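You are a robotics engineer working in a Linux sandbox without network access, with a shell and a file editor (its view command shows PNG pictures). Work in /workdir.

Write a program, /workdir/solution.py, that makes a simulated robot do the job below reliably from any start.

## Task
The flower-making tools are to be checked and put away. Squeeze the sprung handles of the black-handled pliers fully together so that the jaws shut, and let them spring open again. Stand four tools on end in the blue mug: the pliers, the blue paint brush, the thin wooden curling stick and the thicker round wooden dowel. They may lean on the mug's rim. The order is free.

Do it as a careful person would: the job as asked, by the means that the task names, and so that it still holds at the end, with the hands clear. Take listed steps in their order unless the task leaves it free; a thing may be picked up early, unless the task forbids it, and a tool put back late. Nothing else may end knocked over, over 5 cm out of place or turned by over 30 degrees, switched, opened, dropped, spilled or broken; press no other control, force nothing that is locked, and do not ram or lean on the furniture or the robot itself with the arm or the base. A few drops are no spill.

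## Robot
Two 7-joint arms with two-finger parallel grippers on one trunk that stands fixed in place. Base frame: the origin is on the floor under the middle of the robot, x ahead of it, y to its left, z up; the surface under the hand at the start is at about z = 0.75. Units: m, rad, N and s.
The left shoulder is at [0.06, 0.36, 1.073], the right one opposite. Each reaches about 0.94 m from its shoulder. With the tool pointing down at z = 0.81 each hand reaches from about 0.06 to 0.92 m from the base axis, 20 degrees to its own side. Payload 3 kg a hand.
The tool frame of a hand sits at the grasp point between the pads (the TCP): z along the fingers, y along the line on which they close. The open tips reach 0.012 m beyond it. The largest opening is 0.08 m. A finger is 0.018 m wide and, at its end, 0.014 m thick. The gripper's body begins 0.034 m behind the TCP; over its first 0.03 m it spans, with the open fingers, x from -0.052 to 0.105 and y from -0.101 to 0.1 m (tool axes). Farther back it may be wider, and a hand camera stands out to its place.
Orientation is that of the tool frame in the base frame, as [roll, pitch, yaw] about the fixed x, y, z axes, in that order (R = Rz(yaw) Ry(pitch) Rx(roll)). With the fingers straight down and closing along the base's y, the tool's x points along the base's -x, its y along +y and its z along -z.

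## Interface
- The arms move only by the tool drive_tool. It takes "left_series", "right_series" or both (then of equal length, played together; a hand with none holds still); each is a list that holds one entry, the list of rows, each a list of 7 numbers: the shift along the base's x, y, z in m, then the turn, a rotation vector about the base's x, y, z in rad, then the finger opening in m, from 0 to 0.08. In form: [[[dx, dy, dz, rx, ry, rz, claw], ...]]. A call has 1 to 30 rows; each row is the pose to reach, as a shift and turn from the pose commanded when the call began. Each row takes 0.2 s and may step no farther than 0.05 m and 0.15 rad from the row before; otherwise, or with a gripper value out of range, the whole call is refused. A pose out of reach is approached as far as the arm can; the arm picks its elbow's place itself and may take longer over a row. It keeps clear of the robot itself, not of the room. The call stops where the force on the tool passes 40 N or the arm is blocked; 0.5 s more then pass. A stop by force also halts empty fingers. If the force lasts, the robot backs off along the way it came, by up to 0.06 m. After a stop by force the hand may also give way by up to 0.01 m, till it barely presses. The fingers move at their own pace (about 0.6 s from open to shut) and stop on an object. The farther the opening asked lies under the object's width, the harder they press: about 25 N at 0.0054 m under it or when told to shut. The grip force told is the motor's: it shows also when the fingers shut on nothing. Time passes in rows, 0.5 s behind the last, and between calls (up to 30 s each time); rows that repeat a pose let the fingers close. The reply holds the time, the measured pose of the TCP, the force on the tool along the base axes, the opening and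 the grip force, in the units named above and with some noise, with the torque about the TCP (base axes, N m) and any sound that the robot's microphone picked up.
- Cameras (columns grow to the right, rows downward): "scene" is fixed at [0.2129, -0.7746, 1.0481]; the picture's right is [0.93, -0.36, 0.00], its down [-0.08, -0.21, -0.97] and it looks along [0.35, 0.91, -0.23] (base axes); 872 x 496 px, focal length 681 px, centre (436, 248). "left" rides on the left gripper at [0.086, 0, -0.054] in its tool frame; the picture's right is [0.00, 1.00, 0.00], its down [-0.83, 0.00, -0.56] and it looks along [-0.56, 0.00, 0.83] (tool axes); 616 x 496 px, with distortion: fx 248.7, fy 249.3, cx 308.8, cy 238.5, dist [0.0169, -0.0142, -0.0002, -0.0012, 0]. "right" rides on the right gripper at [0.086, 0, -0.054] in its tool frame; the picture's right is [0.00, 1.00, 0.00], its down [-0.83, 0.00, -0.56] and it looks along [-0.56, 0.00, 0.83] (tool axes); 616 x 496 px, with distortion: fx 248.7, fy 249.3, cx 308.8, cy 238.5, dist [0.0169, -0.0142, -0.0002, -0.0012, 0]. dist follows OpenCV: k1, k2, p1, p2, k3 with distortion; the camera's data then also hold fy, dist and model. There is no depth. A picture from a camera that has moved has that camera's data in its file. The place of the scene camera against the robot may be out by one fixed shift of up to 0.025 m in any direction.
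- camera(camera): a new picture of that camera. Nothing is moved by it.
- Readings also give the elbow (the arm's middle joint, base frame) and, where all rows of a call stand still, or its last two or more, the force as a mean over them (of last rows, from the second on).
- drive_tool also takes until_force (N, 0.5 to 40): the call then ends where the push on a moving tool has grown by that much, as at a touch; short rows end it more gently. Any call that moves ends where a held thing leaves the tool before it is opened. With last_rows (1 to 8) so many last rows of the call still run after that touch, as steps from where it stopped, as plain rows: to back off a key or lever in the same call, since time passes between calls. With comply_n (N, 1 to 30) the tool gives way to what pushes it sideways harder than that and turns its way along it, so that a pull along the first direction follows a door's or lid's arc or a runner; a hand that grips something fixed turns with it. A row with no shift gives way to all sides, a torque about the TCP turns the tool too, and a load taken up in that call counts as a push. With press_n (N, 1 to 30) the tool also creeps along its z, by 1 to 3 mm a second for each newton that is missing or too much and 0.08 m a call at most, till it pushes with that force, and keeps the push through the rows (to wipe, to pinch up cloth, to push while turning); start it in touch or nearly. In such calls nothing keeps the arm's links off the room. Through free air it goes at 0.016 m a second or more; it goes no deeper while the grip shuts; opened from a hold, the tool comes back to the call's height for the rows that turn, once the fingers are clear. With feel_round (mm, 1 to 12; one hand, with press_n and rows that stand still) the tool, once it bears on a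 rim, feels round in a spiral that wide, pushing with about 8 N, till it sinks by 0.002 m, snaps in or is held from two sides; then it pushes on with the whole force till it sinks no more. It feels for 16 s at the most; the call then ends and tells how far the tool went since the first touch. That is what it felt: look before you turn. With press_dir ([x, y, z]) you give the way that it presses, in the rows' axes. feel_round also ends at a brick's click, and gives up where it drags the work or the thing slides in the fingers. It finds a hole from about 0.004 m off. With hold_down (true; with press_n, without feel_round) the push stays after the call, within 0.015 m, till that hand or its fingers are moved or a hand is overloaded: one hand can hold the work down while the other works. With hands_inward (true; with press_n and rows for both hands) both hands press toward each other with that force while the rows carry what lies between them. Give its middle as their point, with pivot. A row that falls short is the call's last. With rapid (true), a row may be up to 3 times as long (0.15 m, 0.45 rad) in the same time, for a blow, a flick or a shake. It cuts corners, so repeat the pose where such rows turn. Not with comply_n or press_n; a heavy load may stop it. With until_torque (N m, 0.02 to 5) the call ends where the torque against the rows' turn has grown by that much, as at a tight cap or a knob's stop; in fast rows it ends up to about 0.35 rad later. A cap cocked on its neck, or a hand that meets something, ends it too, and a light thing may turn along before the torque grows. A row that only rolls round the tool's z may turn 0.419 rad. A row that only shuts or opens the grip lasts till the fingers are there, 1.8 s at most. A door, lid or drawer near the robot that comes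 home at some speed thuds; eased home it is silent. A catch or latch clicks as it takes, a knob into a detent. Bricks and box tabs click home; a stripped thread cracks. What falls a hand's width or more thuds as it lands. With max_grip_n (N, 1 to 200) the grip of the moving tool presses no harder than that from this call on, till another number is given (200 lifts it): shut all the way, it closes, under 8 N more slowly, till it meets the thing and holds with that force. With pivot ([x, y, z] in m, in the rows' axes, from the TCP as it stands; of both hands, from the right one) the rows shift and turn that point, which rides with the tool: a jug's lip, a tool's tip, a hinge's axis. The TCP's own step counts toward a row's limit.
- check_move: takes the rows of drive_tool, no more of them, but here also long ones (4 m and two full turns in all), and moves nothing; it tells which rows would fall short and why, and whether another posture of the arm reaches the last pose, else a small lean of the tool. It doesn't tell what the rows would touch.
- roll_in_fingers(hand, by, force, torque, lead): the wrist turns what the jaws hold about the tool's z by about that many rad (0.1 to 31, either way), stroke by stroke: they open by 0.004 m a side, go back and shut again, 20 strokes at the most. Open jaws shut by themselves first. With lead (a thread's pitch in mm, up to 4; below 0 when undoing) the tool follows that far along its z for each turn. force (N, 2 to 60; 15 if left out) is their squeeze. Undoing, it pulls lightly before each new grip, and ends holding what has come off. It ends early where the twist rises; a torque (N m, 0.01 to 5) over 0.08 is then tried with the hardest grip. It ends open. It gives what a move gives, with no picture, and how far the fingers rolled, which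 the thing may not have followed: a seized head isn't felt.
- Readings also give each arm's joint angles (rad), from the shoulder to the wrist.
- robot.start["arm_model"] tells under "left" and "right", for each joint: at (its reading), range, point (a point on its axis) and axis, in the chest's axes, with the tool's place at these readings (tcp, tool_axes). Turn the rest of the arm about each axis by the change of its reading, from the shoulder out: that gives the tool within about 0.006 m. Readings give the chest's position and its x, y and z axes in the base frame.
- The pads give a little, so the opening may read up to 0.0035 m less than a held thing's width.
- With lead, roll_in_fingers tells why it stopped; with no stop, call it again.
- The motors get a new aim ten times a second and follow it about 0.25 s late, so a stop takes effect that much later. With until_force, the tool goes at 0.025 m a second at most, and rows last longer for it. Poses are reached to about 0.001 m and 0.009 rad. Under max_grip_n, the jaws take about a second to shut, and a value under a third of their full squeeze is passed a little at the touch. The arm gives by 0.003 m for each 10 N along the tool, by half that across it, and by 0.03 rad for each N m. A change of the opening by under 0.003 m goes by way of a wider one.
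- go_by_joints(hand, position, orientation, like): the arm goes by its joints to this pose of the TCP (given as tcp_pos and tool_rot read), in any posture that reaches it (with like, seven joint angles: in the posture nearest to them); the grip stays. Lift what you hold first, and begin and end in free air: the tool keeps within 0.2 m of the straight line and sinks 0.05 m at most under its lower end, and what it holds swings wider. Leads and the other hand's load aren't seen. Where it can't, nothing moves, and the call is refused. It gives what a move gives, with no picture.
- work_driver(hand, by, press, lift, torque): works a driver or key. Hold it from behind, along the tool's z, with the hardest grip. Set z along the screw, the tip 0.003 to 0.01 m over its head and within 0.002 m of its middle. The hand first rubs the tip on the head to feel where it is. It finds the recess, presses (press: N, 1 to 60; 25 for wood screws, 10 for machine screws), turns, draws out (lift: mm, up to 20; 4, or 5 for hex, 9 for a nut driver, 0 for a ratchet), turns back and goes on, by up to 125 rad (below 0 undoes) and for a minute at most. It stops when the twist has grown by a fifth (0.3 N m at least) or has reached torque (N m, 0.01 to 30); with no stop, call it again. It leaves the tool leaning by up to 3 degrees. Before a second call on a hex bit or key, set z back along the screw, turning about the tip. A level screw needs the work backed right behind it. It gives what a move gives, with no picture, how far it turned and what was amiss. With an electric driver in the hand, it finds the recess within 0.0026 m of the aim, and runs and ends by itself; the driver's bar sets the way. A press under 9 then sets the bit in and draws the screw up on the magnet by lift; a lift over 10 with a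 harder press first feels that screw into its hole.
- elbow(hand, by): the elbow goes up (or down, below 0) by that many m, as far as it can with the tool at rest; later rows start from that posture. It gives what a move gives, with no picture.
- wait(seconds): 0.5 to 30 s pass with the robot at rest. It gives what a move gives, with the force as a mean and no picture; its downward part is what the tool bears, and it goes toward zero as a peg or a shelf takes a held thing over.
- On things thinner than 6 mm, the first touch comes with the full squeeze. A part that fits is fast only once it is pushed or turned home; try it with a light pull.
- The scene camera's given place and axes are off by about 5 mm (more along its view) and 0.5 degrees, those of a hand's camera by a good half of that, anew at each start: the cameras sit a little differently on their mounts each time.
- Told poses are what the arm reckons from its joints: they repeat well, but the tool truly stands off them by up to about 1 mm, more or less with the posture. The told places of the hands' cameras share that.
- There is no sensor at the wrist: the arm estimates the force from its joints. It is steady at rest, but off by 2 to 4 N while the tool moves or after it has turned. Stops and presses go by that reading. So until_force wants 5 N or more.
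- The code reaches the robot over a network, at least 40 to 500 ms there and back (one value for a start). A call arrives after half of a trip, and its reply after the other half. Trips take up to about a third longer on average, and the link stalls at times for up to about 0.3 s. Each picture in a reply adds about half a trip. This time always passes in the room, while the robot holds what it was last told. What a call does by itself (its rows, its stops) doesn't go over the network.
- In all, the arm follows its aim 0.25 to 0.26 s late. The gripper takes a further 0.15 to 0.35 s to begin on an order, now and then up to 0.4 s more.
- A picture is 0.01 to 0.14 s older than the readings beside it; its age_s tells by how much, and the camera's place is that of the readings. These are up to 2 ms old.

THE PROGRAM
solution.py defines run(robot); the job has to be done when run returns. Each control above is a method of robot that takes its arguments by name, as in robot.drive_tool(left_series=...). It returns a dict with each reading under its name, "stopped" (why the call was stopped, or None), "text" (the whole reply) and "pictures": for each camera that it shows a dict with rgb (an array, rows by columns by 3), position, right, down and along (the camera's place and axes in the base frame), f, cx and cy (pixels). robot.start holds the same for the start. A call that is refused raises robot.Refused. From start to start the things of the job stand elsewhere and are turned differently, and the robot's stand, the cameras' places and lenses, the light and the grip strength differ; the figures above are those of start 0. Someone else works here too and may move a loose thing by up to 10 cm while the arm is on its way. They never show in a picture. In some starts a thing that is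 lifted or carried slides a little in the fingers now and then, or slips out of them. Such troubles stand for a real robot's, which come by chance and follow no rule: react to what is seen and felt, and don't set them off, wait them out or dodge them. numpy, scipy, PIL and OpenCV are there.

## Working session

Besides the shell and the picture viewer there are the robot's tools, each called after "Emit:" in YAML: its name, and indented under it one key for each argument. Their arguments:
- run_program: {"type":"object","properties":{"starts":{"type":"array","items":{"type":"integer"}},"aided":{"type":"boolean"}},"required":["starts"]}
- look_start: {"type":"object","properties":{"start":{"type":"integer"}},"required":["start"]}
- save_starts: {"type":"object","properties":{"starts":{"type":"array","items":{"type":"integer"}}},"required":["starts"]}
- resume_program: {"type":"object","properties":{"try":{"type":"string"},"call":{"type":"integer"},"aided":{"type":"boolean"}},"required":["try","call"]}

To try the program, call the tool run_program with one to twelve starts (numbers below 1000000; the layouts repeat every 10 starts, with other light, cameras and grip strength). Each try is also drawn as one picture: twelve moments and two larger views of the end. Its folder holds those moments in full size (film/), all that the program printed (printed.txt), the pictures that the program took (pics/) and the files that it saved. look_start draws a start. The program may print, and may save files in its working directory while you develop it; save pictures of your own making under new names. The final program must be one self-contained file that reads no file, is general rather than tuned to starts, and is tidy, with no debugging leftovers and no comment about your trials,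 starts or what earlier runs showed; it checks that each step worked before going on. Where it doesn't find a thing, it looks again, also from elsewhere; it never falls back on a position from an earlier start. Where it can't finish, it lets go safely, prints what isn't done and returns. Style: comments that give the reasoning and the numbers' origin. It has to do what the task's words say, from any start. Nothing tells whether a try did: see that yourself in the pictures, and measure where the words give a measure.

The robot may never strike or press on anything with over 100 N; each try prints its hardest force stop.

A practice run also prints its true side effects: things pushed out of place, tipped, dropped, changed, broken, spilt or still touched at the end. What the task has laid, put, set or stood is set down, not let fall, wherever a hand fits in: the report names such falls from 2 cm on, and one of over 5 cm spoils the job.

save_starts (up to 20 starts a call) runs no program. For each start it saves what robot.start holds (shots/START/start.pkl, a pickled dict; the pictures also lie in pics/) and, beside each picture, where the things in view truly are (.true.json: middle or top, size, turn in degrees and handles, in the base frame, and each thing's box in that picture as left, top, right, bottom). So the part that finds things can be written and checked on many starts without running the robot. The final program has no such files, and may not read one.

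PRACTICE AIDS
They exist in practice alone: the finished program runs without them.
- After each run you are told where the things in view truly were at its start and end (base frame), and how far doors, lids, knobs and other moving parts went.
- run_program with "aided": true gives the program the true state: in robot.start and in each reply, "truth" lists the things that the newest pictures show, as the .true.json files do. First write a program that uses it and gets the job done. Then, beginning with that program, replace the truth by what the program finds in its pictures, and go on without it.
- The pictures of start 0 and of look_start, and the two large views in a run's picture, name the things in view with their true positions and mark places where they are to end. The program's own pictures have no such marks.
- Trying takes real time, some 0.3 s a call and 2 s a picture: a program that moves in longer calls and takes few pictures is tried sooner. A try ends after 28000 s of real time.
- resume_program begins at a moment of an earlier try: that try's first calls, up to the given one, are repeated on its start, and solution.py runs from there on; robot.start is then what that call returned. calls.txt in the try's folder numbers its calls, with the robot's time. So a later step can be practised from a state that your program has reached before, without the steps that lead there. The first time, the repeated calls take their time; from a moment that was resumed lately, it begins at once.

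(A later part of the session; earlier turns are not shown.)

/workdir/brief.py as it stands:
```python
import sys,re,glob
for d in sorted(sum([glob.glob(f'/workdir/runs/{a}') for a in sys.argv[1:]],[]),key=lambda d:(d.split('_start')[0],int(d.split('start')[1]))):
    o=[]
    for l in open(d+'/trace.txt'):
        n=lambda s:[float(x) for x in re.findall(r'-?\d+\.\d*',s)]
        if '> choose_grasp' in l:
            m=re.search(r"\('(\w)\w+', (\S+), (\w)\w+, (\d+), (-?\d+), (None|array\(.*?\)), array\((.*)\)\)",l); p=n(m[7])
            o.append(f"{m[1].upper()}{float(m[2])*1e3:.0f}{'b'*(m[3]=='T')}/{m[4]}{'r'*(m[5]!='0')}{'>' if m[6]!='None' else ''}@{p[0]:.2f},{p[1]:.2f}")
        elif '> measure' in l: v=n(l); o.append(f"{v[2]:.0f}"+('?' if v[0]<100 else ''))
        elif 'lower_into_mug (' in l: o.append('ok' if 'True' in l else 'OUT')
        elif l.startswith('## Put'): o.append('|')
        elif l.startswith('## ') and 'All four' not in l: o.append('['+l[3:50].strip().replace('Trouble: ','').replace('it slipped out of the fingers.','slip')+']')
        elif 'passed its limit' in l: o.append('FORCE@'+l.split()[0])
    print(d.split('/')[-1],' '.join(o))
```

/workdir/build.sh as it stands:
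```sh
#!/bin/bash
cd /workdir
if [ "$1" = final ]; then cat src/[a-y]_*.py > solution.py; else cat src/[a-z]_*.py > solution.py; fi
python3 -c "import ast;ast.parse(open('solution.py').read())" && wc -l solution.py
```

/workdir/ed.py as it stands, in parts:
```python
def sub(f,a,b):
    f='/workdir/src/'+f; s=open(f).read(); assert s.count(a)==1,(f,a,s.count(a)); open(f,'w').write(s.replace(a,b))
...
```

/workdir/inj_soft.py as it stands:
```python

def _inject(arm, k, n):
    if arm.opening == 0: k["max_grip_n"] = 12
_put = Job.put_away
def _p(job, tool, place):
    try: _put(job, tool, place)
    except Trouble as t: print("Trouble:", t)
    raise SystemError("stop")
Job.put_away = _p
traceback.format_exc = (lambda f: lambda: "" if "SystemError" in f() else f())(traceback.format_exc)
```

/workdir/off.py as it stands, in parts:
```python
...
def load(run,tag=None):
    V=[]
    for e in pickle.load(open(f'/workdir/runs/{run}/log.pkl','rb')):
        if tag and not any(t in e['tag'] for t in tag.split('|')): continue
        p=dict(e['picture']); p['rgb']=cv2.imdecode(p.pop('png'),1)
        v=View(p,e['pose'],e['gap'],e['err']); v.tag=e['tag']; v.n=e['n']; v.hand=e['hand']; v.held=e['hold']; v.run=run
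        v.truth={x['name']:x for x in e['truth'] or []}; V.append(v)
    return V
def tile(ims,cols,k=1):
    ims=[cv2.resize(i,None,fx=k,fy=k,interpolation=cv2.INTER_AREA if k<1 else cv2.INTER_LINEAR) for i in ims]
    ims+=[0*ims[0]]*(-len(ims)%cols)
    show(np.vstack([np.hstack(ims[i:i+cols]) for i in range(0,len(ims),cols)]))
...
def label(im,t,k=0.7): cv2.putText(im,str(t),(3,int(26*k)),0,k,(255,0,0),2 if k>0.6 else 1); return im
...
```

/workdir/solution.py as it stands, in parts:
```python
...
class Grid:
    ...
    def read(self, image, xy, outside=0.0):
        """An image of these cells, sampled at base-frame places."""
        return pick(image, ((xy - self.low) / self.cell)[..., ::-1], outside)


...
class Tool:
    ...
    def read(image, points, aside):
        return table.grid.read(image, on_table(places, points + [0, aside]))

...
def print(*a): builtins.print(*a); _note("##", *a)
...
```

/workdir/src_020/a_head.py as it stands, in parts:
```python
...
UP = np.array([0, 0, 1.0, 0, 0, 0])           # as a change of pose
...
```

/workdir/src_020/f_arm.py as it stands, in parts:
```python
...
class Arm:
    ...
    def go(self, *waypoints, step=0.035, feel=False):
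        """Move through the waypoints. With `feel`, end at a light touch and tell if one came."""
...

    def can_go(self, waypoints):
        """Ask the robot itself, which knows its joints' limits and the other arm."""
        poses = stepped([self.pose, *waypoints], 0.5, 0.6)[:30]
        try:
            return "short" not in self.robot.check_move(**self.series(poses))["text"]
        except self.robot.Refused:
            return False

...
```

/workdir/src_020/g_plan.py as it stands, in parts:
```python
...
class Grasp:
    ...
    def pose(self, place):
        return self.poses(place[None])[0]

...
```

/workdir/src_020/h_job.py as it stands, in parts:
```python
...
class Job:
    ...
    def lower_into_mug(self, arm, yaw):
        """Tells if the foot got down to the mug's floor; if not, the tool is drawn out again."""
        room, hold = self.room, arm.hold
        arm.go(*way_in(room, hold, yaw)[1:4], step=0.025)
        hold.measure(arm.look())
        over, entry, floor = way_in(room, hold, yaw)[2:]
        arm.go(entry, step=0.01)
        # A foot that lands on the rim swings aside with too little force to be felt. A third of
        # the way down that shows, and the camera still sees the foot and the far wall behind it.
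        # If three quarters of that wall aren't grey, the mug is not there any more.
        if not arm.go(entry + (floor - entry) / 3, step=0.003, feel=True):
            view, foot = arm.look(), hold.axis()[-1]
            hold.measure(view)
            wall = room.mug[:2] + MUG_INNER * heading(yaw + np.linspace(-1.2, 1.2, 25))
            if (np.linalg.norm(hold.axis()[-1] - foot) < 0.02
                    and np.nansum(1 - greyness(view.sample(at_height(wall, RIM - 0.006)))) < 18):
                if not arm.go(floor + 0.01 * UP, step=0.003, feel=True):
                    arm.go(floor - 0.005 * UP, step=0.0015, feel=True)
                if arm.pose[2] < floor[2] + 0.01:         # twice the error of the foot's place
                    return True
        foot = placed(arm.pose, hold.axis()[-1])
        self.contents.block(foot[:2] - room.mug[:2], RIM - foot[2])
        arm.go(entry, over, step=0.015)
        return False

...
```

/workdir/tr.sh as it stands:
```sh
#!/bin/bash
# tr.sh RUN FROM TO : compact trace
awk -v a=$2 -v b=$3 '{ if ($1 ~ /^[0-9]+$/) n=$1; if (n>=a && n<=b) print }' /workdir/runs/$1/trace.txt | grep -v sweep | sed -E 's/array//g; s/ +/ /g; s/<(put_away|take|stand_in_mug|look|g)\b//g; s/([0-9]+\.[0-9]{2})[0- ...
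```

```bash
cd /workdir && python3 brief.py '021*'; for s in 140 928; do ./tr.sh 021_start$s 42 62 150 | grep "fingers\|measure\|travel\|lower_into_mug ("; done; ./build.sh && sed 's/k\["max_grip_n"\] = 12/pass/' inj_soft.py >> solution.py
```

```text
021_start140 | L-44/30@0.60,0.26 30 30 30 ok []
021_start706 | L-44/20@0.59,0.21 25 30 29 ok []
021_start928 | R-44/40@0.55,-0.18 40 40 40 ok []
42 fingers<squeeze left t=66.7 [0.5928, 0.2208, 0.7669] [-103. 30. -0.] F [-0.2, -1.8, -1.9] gap 0.0449 12.7 q [ 0.3 0.6 0. 2.1 -0.9 0.7 -0.7] thud 
43 fingers<squeeze left t=68.1 [0.5928, 0.2209, 0.767] [-103. 30. -0.] F [0.4, -1.2, -1.0] gap 0.0799 0.1 q [ 0.3 0.6 0. 2.1 -0.9 0.7 -0.7] 
50 fingers<_p left t=82.0 [0.5938, 0.2219, 0.7668] [-102. 30. 0.] F [0.1, -2.3, 1.9] gap 0.0449 12.2 q [ 0.3 0.6 0. 2.1 -0.9 0.7 -0.7] thud 
52 go<travel<approach_mug left t=85.4 [0.564, -0.0005, 0.9549] [-99. -17. -0.] F [0.8, -0.2, 3.1] gap 0.0449 12.3 q [ 0.1 0.3 0.5 2. 0.2 0.7 -1.3] 
 > measure (999.0, ([-0.044 , 29.65 , -2.4064, 0.0019]))
 > measure (999.0, ([-0.044 , 30. , -2.2918, 0.0017]))
 > measure (999.0, ([-0.0432, 30. , -2.1772, 0.0014]))
 > lower_into_mug (True, -99, (([-0.0015, -0.0075]), np.float64(0.02)), 'foot over floor', np.float64(0.0013))
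62 fingers<release left t=106.5 [0.6368, -0.1071, 0.8645] [-99. -50. 0.] F [1.7, -2.1, 1.2] gap 0.0799 0.1 q [-0. 0.9 0.7 1.6 0.5 0.5 -1.8] 
42 fingers<squeeze right t=53.5 [0.5659, -0.2194, 0.766] [-66. 40. -0.] F [0.2, 0.5, 0.7] gap 0.0449 11.4 q [0.1 0.6 0. 2.1 0.9 0.9 0.6] thud 
43 fingers<squeeze right t=54.7 [0.5659, -0.2194, 0.7659] [-66. 40. -0.] F [0.5, 0.1, 0.6] gap 0.0799 0.0 q [0.1 0.6 0. 2.1 0.9 0.9 0.6] 
50 fingers<_p right t=65.6 [0.5653, -0.2169, 0.7662] [-66. 40. -0.] F [-0.6, 0.4, -0.4] gap 0.0449 10.6 q [0.1 0.6 0. 2.1 0.8 0.9 0.6] thud 
53 go<travel<approach_mug right t=71.2 [0.585, -0.1044, 0.944] [ 61. -12. -0.] F [-1.2, 0.4, -4.3] gap 0.0449 10.0 q [ 0.2 0.2 0.2 2.2 0.1 0.6 -0.7] 
54 go<travel<approach_mug right t=72.3 [0.5852, -0.0944, 0.9552] [ 72. -17. 0.] F [0.2, 2.0, -4.2] gap 0.0449 10.3 q [ 0.1 0.2 0.3 2.2 0.3 0.6 -1.1] 
 > measure (999.0, ([-0.0425, 40.4 , -1.7189, -0.0001]))
 > measure (999.0, ([-0.0417, 39.6 , -1.7189, 0. ]))
 > measure (999.0, ([-0.0425, 39.65 , -1.7189, -0.0001]))
1387 solution.py
```

Emit:
run_program:
  starts: [140,706,928]
  aided: true

```text
start 140: the program ran to its end; ended at 113 s after 67 calls; force stops 0; side effects: none; picture: runs/022_start140/film.png
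truly, at the start (base frame, m): pliers handle middle [0.611, 0.247, 0.754], turned to -0.0 degrees (shut 0.0, open 14.0); black-handled pliers middle [0.59, 0.263, 0.755], turned 76.0 degrees; spare mug top [0.634, -0.104, 0.757], turned -100.0 degrees; blue paint brush middle [0.458, 0.16, 0.754], turned -109.0 degrees; wooden curling stick middle [0.477, 0.458, 0.754], turned 111.0 degrees; long wooden dowel middle [0.587, -0.306, 0.755], turned -1.0 degrees; blue mug middle [0.631, -0.122, 0.797], turned -100.0 degrees; glue nozzle cap middle [0.825, -0.266, 0.862], turned -105.0 degrees; black wax crayon middle [0.749, -0.075, 0.757], turned 13.0 degrees; number 3 glue bottle middle [0.825, -0.266, 0.796], turned -105.0 degrees; pale pink crepe paper scrap middle [0.795, -0.155, 0.751], its own corners [[0.823, -0.148, 0.75], [0.788, -0.13, 0.75], [0.762, -0.163, 0.75], [0.807, -0.179, 0.75]], 100% lying open; lilac crepe paper swatch middle [0.804, -0.199, 0.75], its own corners [[0.838, -0.181, 0.75], [0.776, -0.18, 0.75], [0.773, -0.214, 0.75], [0.829, -0.223, 0.75]], 100% lying open; purple pastel pan middle [0.83, -0.088, 0.756], turned -180.0 degrees; pale pink crepe paper scrap middle [0.781, 0.004, 0.752], its own corners [[0.801, 0.028, 0.752], [0.779, 0.048, 0.754], [0.755, -0.026, 0.75], [0.793, -0.032, 0.751]], 100% lying open; bright blue pastel stick middle [0.917, -0.191, 0.778], turned 179.0 degrees; light green pastel stick middle [0.918, -0.175, 0.778], turned 179.0 degrees
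truly, at the end (base frame, m): pliers handle middle [0.647, -0.121, 0.829], turned to -0.0 degrees (shut 0.0, open 14.0); black-handled pliers middle [0.624, -0.115, 0.817], turned 72.0 degrees; spare mug top [0.634, -0.104, 0.757], turned -100.0 degrees; blue paint brush middle [0.458, 0.16, 0.754], turned -109.0 degrees; wooden curling stick middle [0.477, 0.458, 0.754], turned 111.0 degrees; long wooden dowel middle [0.587, -0.306, 0.755], turned -1.0 degrees; crimper crank middle [0.559, -0.765, 0.893], turned to 0.0 degrees (shut 0.0, open 360.0); blue bottle vase middle [0.73, -0.5, 0.823], turned -180.0 degrees; kraft card strip middle [0.69, -0.73, 0.75], turned -174.0 degrees; cream colour test card middle [0.75, 0.62, 0.75], turned -176.0 degrees
truly, parts that move: pliers handle turns from 0 (shut) to 14 (open) degrees: -0 at the start, -0 to 14 on the way, -0 at the end; crimper crank turns from 0 (shut) to 360 (open) degrees: 0 at the start, 0 to 0 on the way, 0 at the end; crimper rear roller turns from 0 (shut) to 360 (open) degrees: 0 at the start, 0 to 0 on the way, 0 at the end
Putting away the pliers.

start 706: the program ran to its end; ended at 113 s after 67 calls; force stops 0; side effects: none; picture: runs/022_start706/film.png
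truly, at the start (base frame, m): pliers handle middle [0.597, 0.229, 0.754], turned to -0.0 degrees (shut 0.0, open 14.0); black-handled pliers middle [0.602, 0.203, 0.755], turned -145.0 degrees; spare mug top [0.617, 0.076, 0.757], turned -94.0 degrees; blue paint brush middle [0.487, -0.019, 0.754], turned 42.0 degrees; wooden curling stick middle [0.415, 0.269, 0.754], turned -95.0 degrees; long wooden dowel middle [0.641, -0.359, 0.755], turned 105.0 degrees; glue nozzle cap middle [0.825, -0.216, 0.862], turned -105.0 degrees; black wax crayon middle [0.749, -0.025, 0.757], turned 13.0 degrees; blue mug middle [0.616, 0.058, 0.797], turned -94.0 degrees; number 3 glue bottle middle [0.825, -0.216, 0.796], turned -105.0 degrees; pale pink crepe paper scrap middle [0.795, -0.105, 0.751], its own corners [[0.823, -0.098, 0.75], [0.788, -0.08, 0.75], [0.762, -0.113, 0.75], [0.807, -0.129, 0.75]], 100% lying open; lilac crepe paper swatch middle [0.804, -0.149, 0.75], its own corners [[0.838, -0.131, 0.75], [0.776, -0.13, 0.75], [0.773, -0.164, 0.75], [0.829, -0.173, 0.75]], 100% lying open; purple pastel pan middle [0.83, -0.038, 0.756], turned -180.0 degrees; pale pink crepe paper scrap middle [0.781, 0.054, 0.752], its own corners [[0.801, 0.078, 0.752], [0.779, 0.098, 0.754], [0.755, 0.024, 0.75], [0.793, 0.018, 0.751]], 100% lying open; grey backing card middle [0.74, 0.4, 0.75], turned 174.0 degrees; bright blue pastel stick middle [0.917, -0.141, 0.778], turned 179.0 degrees
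truly, at the end (base frame, m): pliers handle middle [0.633, 0.063, 0.829], turned to -0.0 degrees (shut 0.0, open 14.0); black-handled pliers middle [0.61, 0.065, 0.817], turned 79.0 degrees; spare mug top [0.617, 0.076, 0.757], turned -93.0 degrees; blue paint brush middle [0.487, -0.019, 0.754], turned 42.0 degrees; wooden curling stick middle [0.415, 0.269, 0.754], turned -95.0 degrees; long wooden dowel middle [0.641, -0.359, 0.755], turned 105.0 degrees; crimper crank middle [0.559, -0.715, 0.893], turned to 0.0 degrees (shut 0.0, open 360.0); kraft card strip middle [0.69, -0.68, 0.75], turned -174.0 degrees; blue bottle vase middle [0.73, -0.45, 0.823], turned -180.0 degrees
truly, parts that move: pliers handle turns from 0 (shut) to 14 (open) degrees: -0 at the start, -0 to 14 on the way, -0 at the end; crimper crank turns from 0 (shut) to 360 (open) degrees: 0 at the start, 0 to 0 on the way, 0 at the end; crimper rear roller turns from 0 (shut) to 360 (open) degrees: 0 at the start, 0 to 0 on the way, 0 at the end
Putting away the pliers.

start 928: the program ran to its end; ended at 96 s after 68 calls; force stops 0; side effects: none; picture: runs/022_start928/film.png
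truly, at the start (base frame, m): pliers handle middle [0.566, -0.186, 0.754], turned to -0.0 degrees (shut 0.0, open 14.0); black-handled pliers middle [0.539, -0.185, 0.755], turned 113.0 degrees; spare mug top [0.696, -0.036, 0.757], turned 27.0 degrees; blue paint brush middle [0.639, 0.131, 0.754], turned -95.0 degrees; wooden curling stick middle [0.539, 0.242, 0.754], turned 131.0 degrees; long wooden dowel middle [0.706, -0.303, 0.755], turned -163.0 degrees; grey backing card middle [0.79, 0.3, 0.75], turned 174.0 degrees; masking tape middle [0.8, 0.13, 0.762], turned 180.0 degrees; blue mug middle [0.712, -0.028, 0.797], turned 27.0 degrees; glue nozzle cap middle [0.875, -0.317, 0.862], turned -105.0 degrees; black crepe paper piece middle [0.895, 0.106, 0.751], its own corners [[0.922, 0.118, 0.755], [0.882, 0.129, 0.751], [0.869, 0.097, 0.755], [0.906, 0.082, 0.751]], 100% lying open; glue nozzle cap middle [0.98, 0.172, 0.862], turned 172.0 degrees; blue bottle vase middle [0.78, -0.55, 0.823], turned 180.0 degrees; pale pink crepe paper scrap middle [0.865, 0.038, 0.753], its own corners [[0.888, 0.046, 0.75], [0.857, 0.071, 0.753], [0.843, 0.029, 0.762], [0.872, 0.006, 0.75]], 100% lying open; number 3 glue bottle middle [0.875, -0.317, 0.796], turned -105.0 degrees; plywood table sign middle [0.913, 0.018, 0.835], turned 83.0 degrees
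truly, at the end (base frame, m): pliers handle middle [0.687, -0.018, 0.828], turned to -0.0 degrees (shut 0.0, open 14.0); black-handled pliers middle [0.709, -0.028, 0.817], turned -116.0 degrees; spare mug top [0.696, -0.036, 0.757], turned 27.0 degrees; blue paint brush middle [0.639, 0.131, 0.754], turned -95.0 degrees; wooden curling stick middle [0.539, 0.242, 0.754], turned 131.0 degrees; long wooden dowel middle [0.706, -0.303, 0.755], turned -163.0 degrees; crimper crank middle [0.609, -0.815, 0.893], turned to 0.0 degrees (shut 0.0, open 360.0); blue bottle vase middle [0.78, -0.55, 0.823], turned 180.0 degrees
truly, parts that move: pliers handle turns from 0 (shut) to 14 (open) degrees: -0 at the start, -0 to 14 on the way, -0 at the end; crimper crank turns from 0 (shut) to 360 (open) degrees: 0 at the start, 0 to 0 on the way, 0 at the end; crimper rear roller turns from 0 (shut) to 360 (open) degrees: 0 at the start, 0 to 0 on the way, 0 at the end
Putting away the pliers.
```

```bash
cd /workdir && for r in 013 014; do echo == $r; cat runs/${r}_start18/printed.txt | cut -c1-200 | head -24; sed -n '/^def run(robot)/,$p' runs/${r}_start18/solution.py | tail -32 | cut -c1-170; done; grep -l slipped runs/01[0-2]*/trace.txt; grep -B9 slipped runs/012_start18/trace.txt | cut -c1-250
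```

```text
== 013
70.0 [ 0.5629 -0.2166  0.926  -1.1578  0.522  -0.0014] 0.0447 20.9 None None [0.537, -0.159, 0.915] [ 0.0493 -0.0006  0.041 ]
74.8 [ 0.501  -0.2006  0.9302 -1.163  -0.782  -0.0004] 0.0447 20.9 None None [0.5, -0.202, 0.864] [ 0.046  -0.0014  0.0476]
76.1 [ 0.4997 -0.1367  0.9297 -1.1602 -0.791   0.0004] 0.0448 20.8 None None [0.498, -0.138, 0.864] [ 0.0464 -0.0021  0.0466]
77.5 [ 0.5002 -0.0757  0.9297 -1.1601 -0.784  -0.0025] 0.0448 21.0 None None [0.499, -0.077, 0.864] [ 0.0459 -0.0015  0.047 ]
78.8 [ 0.5    -0.0124  0.9305 -1.1517 -0.784  -0.0011] 0.0448 21.5 None None [0.498, -0.014, 0.865] [ 0.0458 -0.0024  0.0468]
80.2 [ 0.4994  0.0499  0.9295 -1.1601 -0.784   0.0025] 0.0448 20.7 None None [0.498, 0.048, 0.864] [ 0.0454 -0.0022  0.0472]
81.5 [ 0.5001 -0.012   0.93   -1.1615 -0.784   0.0061] 0.0448 20.7 None None [0.499, -0.015, 0.864] [ 0.045  -0.0026  0.0484]
83.2 [ 0.5001 -0.0759  0.9302 -1.1587 -0.785  -0.0011] 0.0 16.3 stopped in row 2 (right hand): the held thing left the tool; the commanded pose is now the measured one thud [0.57, -0.104, 0.755] [0.08
def run(robot):
    np.set_printoptions(suppress=True, precision=4, linewidth=200)
    arm = Arm(robot, "right"); arm.opening = 0
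    y = arm.pose[3]
    a = np.r_[0.5, -0.2, 0.93, y, -45*DEG, 0]; b = np.r_[0.5, 0.05, 0.93, y, -45*DEG, 0]
    up = arm.pose + 0.16*UP
    for p in np.r_[[up, a], stepped([a, b, a, b, a], 0.065, 1)]:
        r = robot.drive_tool(**arm.series(stepped([arm.pose, p], 0.035, 0.11))); arm.read(r, p[3])
        c = robot.camera(camera="right")
        T = {t["name"]: t for t in c["truth"]}
        pv = T.get("pliers handle", {}).get("pivot")
        print(r["time_s"], arm.pose, arm.gap, r["right_grip_force"], r["stopped"], r.get("heard"), pv, pv and rotation(arm.pose).inv().apply(pv - arm.pose[:3]))
        if arm.gap < 0.01: break
== 014
[ 0.5639 -0.217   0.7651 -1.1583  0.524  -0.0005] [-2.3, 0.7, 4.2]
0.0448
71.8 [ 0.5636 -0.217   0.8821] 0.0447 None [0.535, -0.16, 0.873] 0.0645 28.2
75.5 [ 0.5    -0.2001  0.8905] 0.0447 None [0.496, -0.2, 0.825] 0.0646 34.1
77.1 [ 0.5002 -0.1163  0.8897] 0.0447 None [0.497, -0.116, 0.824] 0.0647 34.1
78.6 [ 0.4995 -0.0337  0.8901] 0.0447 None [0.495, -0.034, 0.824] 0.0651 34.5
80.2 [0.5003 0.0503 0.8901] 0.0447 None [0.497, 0.05, 0.824] 0.0651 34.6
81.8 [ 0.4999 -0.0338  0.8903] 0.0447 None [0.497, -0.034, 0.824] 0.0652 34.8
83.8 [ 0.5003 -0.1167  0.8903] 0.0 stopped in row 3 (right hand): the held thing left the tool; the commanded pose is now the measured one [0.57, -0.141, 0.755] 0.1392 61.8
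def run(robot):
    np.set_printoptions(suppress=True, precision=4, linewidth=200)
    arm = Arm(robot, "right"); arm.opening = 0.08
    y = arm.pose[3]
    arm.go(arm.pose - 0.003*UP)
    r = robot.wait(seconds=0.5); print(arm.pose, r["right_force"])
    arm.fingers(0); print(arm.gap)
    a = np.r_[0.5, -0.2, 0.89, y, -45*DEG, 0]; b = np.r_[0.5, 0.05, 0.89, y, -45*DEG, 0]
    up = arm.pose + 0.12*UP
    for p in np.r_[[up, a], stepped([a, b, a, b, a], 0.09, 1)]:
        r = robot.drive_tool(**arm.series(stepped([arm.pose, p], 0.035, 0.11))); arm.read(r, p[3])
        c = robot.camera(camera="right")
        T = {t["name"]: t for t in c["truth"]}
        pv = T.get("pliers handle", {}).get("pivot")
        q = rotation(arm.pose).inv().apply(pv - arm.pose[:3]) - PINCH
        print(r["time_s"], arm.pose[:3], arm.gap, r["stopped"], pv, round(np.hypot(q[0], q[2]), 4), round(np.arctan2(q[2], q[0]) / DEG, 1))
        if arm.gap < 0.01: break
runs/012_start18/trace.txt
48 go<touch_table<take<put_away right t=66.5 [0.5637, -0.2169, 0.7658] [-66.  30.   0.] F [-0.5, 1.2, -0.7] gap 0.0798 0.0 q [ 0.2  0.6 -0.   2.1  0.8  0.8  0.6]   
49 fingers<take<put_away right t=68.3 [0.5637, -0.2169, 0.7658] [-66.  30.  -0.] F [-0.5, 0.0, -1.7] gap 0.0447 20.8 q [ 0.2  0.6 -0.   2.1  0.8  0.8  0.6]  thud 
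50 can_go<reachable<approach_mug<stand_in_mug right every row is in reach
51 go<travel<approach_mug<stand_in_mug right t=72.0 [0.6626, 0.0807, 0.9849] [-33. -10.   0.] F [-3.7, 1.2, -2.7] gap 0.0447 20.5 q [ 0.8  0.7 -0.1  1.3 -0.1  1.1  1.3]   
52 picture<look<approach_mug<stand_in_mug right
   > measure (119.40915071690755, array([-0.0447, 37.9   , -1.4897,  0.0004]))
   > find_mug [ 0.695  -0.0378  1.9199]
53 can_go<reachable<approach_mug<stand_in_mug right every row is in reach
54 go<travel<lower_into_mug<g right t=76.6 [0.7095, -0.0443, 0.9752] [-33. -42.  -0.] F [-6.2, 1.2, -0.3] gap 0.0347 0.1 q [ 0.9  0.6 -0.5  1.7 -0.7  0.7  1.6]   
## Trouble: it slipped out of the fingers.
```

```bash
cd /workdir && cp final_020.py solution.py && cat > /tmp/b.py <<'EOF'
exec(open('/workdir/off.py').read())
import json
ims=[]
for f in sorted(glob.glob('/workdir/runs/020_start251/pics/*.json')):
    if 'true' in f: continue
    j=json.load(open(f)); p=np.array(j['position']); d=np.hypot(p[0]-0.442,p[1]+0.127)
    if (d<0.01 or d<0.13 and p[2]<0.96) and 'scene' not in f:
        im=cv2.imread(f[:-4]+'png')[...,::-1]
        im=im[30:250,190:430] if d<0.01 else im[:440,70:550]
        ims.append(label(cv2.resize(im,(260,238)),f.split('/')[-1][:5]))
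print(len(ims)); tile(ims[5:23],6)
EOF
python3 /tmp/b.py
```

```text
12
```

View /tmp/m.png

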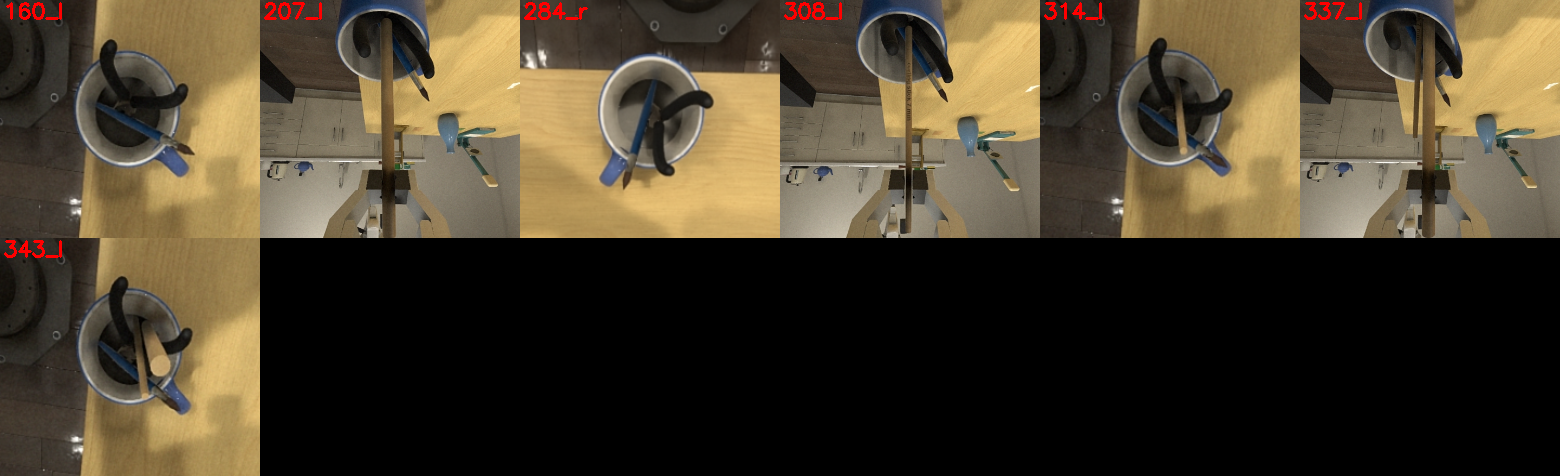

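```bash
cd /workdir && cat > /tmp/b.py <<'EOF'
exec(open('/workdir/off.py').read())
import json
ims=[]
for f in sorted(glob.glob('/workdir/runs/020_start251/pics/*.png')):
    n=int(f.split('/')[-1][:3])
    if 195<n<252:
        j=json.load(open(f[:-3]+'json')); print(n,np.round(j['position'],3),np.round(j['right'],2))
        im=cv2.imread(f)[...,::-1][:400,110:510]
        ims.append(label(cv2.resize(im,(260,260)),n))
tile(ims[:12],6)
EOF
python3 /tmp/b.py; sed -n '168,225p' runs/020_start251/calls.txt | sed 's/ s drive_tool//' | tr '\n' ';'
```

```text
200 [0.5   0.07  0.981] [0.99 0.14 0.01]
204 [ 0.435 -0.033  0.972] [ 0.99  0.13 -0.  ]
207 [ 0.434 -0.027  0.939] [ 0.99  0.14 -0.  ]
212 [0.503 0.07  0.98 ] [ 0.99  0.13 -0.  ]
216 [ 0.442 -0.03   0.972] [0.99 0.14 0.  ]
222 [0.551 0.048 0.981] [ 0.99 -0.12  0.  ]
225 [ 0.449 -0.028  0.971] [ 0.99 -0.12  0.  ]
232 [0.551 0.048 0.981] [ 0.99 -0.12 -0.  ]
235 [ 0.468 -0.032  0.971] [ 0.99 -0.12 -0.  ]
168 280.4 s camera;169 281.6 s check_move;170 284.9;171 285.0 s camera;172 286.8;173 289.9;174 290.0 s camera;175 292.1;176 294.3;177 294.6 s check_move;178 297.3;179 297.4 s camera;180 298.5 s check_move;181 301.6;182 301.7 s camera;183 303.4;184 306.4;185 308.5;186 308.8 s check_move;187 311.6;188 311.8 s camera;189 313.1 s check_move;190 316.3;191 316.5 s camera;192 318.5;193 321.4;194 323.5;195 323.8 s check_move;196 326.4;197 326.6 s camera;198 327.6 s check_move;199 331.4;200 331.6 s camera;201 333.2;202 336.1;203 338.3;204 343.9;205 345.6;206 347.4;207 349.4;208 351.5;209 352.3;210 353.6;211 354.8;212 356.9;213 361.6 s go_by_joints;214 363.0;215 363.1 s camera;216 364.5;217 364.6 s camera;218 366.0;219 366.1 s camera;220 367.4;221 367.6 s camera;222 368.9;223 369.0 s camera;224 370.4;225 370.5 s camera;
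```

View /tmp/m.png

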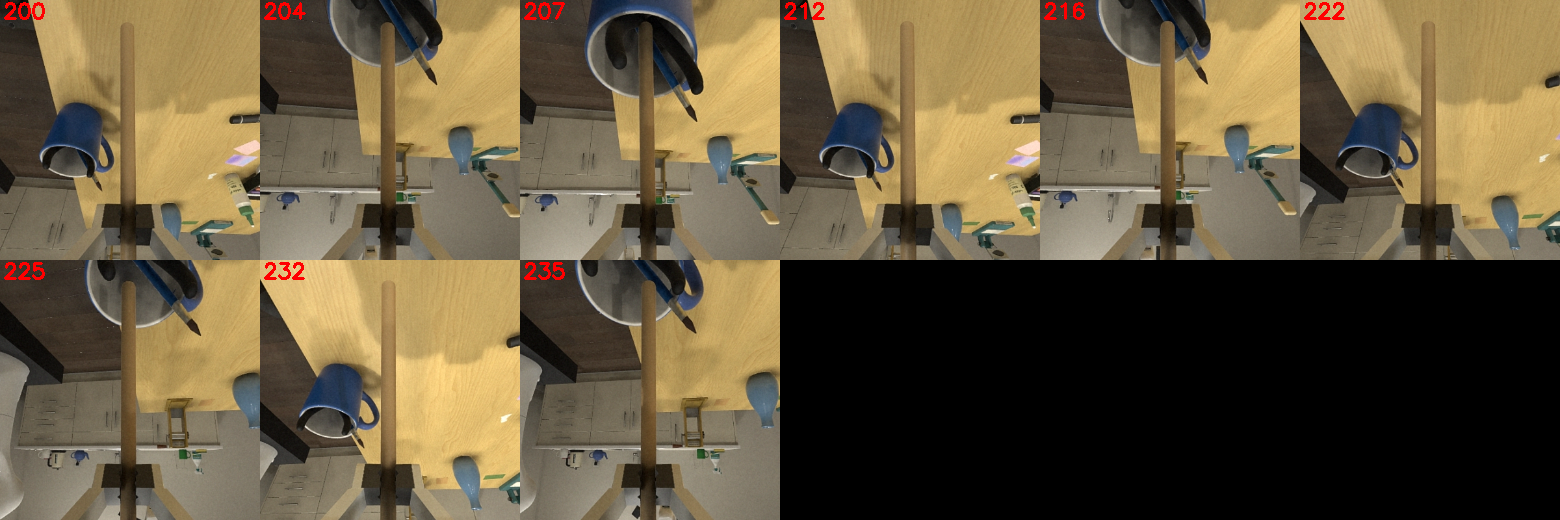

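```bash
cd /workdir && for r in runs/016_* runs/018_start9 runs/017_start1 runs/017_start7; do grep -B3 "lower_into_mug (False" $r/trace.txt | grep "stopped\|False" | sed -E 's/array//g; s/ +/ /g; s/go<lower_into_mug<g<stand_in_mug//; s/the force on the tool changed by as much as was asked.*/touch/; s/np.float64//g; s/([0-9]+\.[0-9]{3})[0-9]{6,}/\1/g' | cut -c1-210 | sed "s#^#${r:5} #"; done
```

```text
016_start31 152  left t=249.0 [0.4446, -0.1272, 0.9503] [-82. -40. -0.] F [0.2, 0.8, 1.1] gap 0.0059 35.5 q [ 0.5 0.3 0.4 2.2 1.2 0.2 -1.7] stopped in row 4 (left hand): touch
016_start31  > lower_into_mug (False, -82, (([0.0095, 0.0125]), (0.004)), 'foot over floor', (0.1649))
016_start31 161  left t=263.6 [0.4528, -0.1268, 0.9597] [-82. -38. 0.] F [-2.2, -0.7, 1.0] gap 0.0059 35.9 q [ 0.4 0.3 0.6 2.2 1. 0.2 -1.5] stopped in row 12 (left hand): touch
016_start31  > lower_into_mug (False, -82, (([-0.0225, 0.0015]), (0.003)), 'foot over floor', (0.1647))
016_start32 126  right t=184.3 [0.6869, -0.2071, 0.9553] [-47. -61. 0.] F [-1.8, 0.5, 1.1] gap 0.0085 34.9 q [ 1.6 1.1 -1.3 2.1 0.1 0.4 1.4] stopped in row 12 (right hand): touch
016_start32  > lower_into_mug (False, -47, (([-0.0145, -0.0045]), (0.006)), 'foot over floor', (0.1651))
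016_start35 189  right t=314.6 [0.4427, -0.2182, 0.9711] [ 95. -61. -0.] F [0.4, -1.9, -0.5] gap 0.009 20.7 q [ 0.3 -0.1 -0.3 2.6 1.2 1.2 -2.5] stopped in row 11 (right hand): touch
016_start35  > lower_into_mug (False, 95, (([0.0135, 0.0195]), (0.004)), 'foot over floor', (0.1872))
016_start36 133  right t=259.9 [0.6152, 0.0777, 0.9557] [ 98. -41. -1.] F [-0.2, 0.5, 1.7] gap 0.0087 29.9 q [ 0.3 0.5 0.3 1.8 0.8 0.7 -1.8] stopped in row 3 (right hand): touch
016_start36  > lower_into_mug (False, 98, (([0.0135, 0.0195]), (0.008)), 'foot over floor', (0.1635))
016_start38 166  right t=294.2 [0.6753, -0.0341, 0.9018] [ 72. -60. -1.] F [0.1, -1.2, 3.0] gap 0.0088 32.6 q [-0.2 0.7 0.7 1.9 1.5 0.4 -2.3] stopped in row 4 (right hand): touch
016_start38  > lower_into_mug (False, 72, (([ 0.0235, -0.0045]), (0.006)), 'foot over floor', (0.1892))
016_start39 160  right t=291.9 [0.6738, -0.0013, 0.9498] [121. -40. -0.] F [0.5, 0.1, 1.2] gap 0.0086 38.0 q [ 0. 0.8 0.4 1.4 0.4 1.2 -1.9] stopped in row 3 (right hand): touch
016_start39  > lower_into_mug (False, 121, (([0.0015, 0.0235]), (0.006)), 'foot over floor', (0.187))
018_start9 283  left t=532.1 [0.6782, 0.0002, 0.9594] [-90. -60. 0.] F [-0.4, 1.0, 1.1] gap 0.0087 30.5 q [-0.1 0.6 0.5 1.7 1.1 0.8 -2.1] stopped in row 4 (left hand): touch
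018_start9  > lower_into_mug (False, -90, (([0.0095, 0.0125]), (0.003)), 'foot over floor', (0.1647))
018_start9 292  left t=552.9 [0.6851, 0.0011, 0.9675] [-90. -60. -0.] F [1.7, 0.1, 0.7] gap 0.0087 29.8 q [-0.2 0.7 0.7 1.7 0.9 0.7 -2. ] stopped in row 12 (left hand): touch
018_start9  > lower_into_mug (False, -90, (([-0.0045, 0.0135]), (0.003)), 'foot over floor', (0.1651))
018_start9 301  left t=573.9 [0.6712, 0.0013, 0.966] [-90. -60. 0.] F [0.4, -0.4, 2.2] gap 0.0087 30.0 q [-0.4 0.8 0.9 1.8 0.8 0.6 -1.9] stopped in row 12 (left hand): touch
018_start9  > lower_into_mug (False, -90, (([ 0.0225, -0.0055]), (0.001)), 'foot over floor', (0.1649))
017_start1  > lower_into_mug (False, 77, (([-0.0075, -0.0065]), (0.009)), 'foot over floor', (0.1081))
017_start1 156  left t=255.5 [0.4423, -0.1104, 0.8771] [-97. -60. 0.] F [0.2, 0.2, 0.4] gap 0.0061 35.1 q [ 0.1 0.5 0.7 2.2 1.7 0.5 -2.6] stopped in row 3 (left hand): touch
017_start1  > lower_into_mug (False, -97, (([ 0.0135, -0.0195]), (0.006)), 'foot over floor', (0.1466))
017_start1  > lower_into_mug (False, -97, (([ 0.0195, -0.0135]), (0.004)), 'foot over floor', (0.1467))
017_start7  > lower_into_mug (False, -53, (([0.0025, 0.0095]), (0.01)), 'foot over floor', (0.1088))
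017_start7  > lower_into_mug (False, -87, (([ 0.0075, -0.0225]), (0.004)), 'foot over floor', (0.1642))
017_start7 163  left t=281.3 [0.4411, -0.213, 0.9521] [-88. -50. 0.] F [-0.1, -1.3, 0.8] gap 0.009 21.4 q [-0. 0.8 1. 2.1 -0. -0.1 -0.9] stopped in row 12 (left hand): touch
017_start7  > lower_into_mug (False, -88, (([ 0.0075, -0.0225]), (0.004)), 'foot over floor', (0.1644))
```

```bash
cd /workdir && cat > /tmp/e.py <<'EOF'
import sys; sys.path.insert(0,'/workdir')
from ed import *
sub('f_arm.py','''    def can_go(self''','''    def is_held_up(self, goal, step):
        """Go down by feel; tells if something is in the way.

        The force reading wanders while the arm moves, so after a touch it feels again: what is
        really there stops it once more within a row's length.
        """
        for _ in range(3):
            height = self.pose[2]
            if not self.go(goal, step=step, feel=True):
                return False
            if height - self.pose[2] < step:
                break
        return True

    def can_go(self''')
sub('h_job.py','arm.go(entry + (floor - entry) / 3, step=0.003, feel=True)','arm.is_held_up(entry + (floor - entry) / 3, step=0.003)')
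sub('h_job.py','arm.go(floor + 0.01 * UP, step=0.003, feel=True)','arm.is_held_up(floor + 0.01 * UP, step=0.003)')
EOF
python3 /tmp/e.py && ./build.sh
```

```text
1401 solution.py
```

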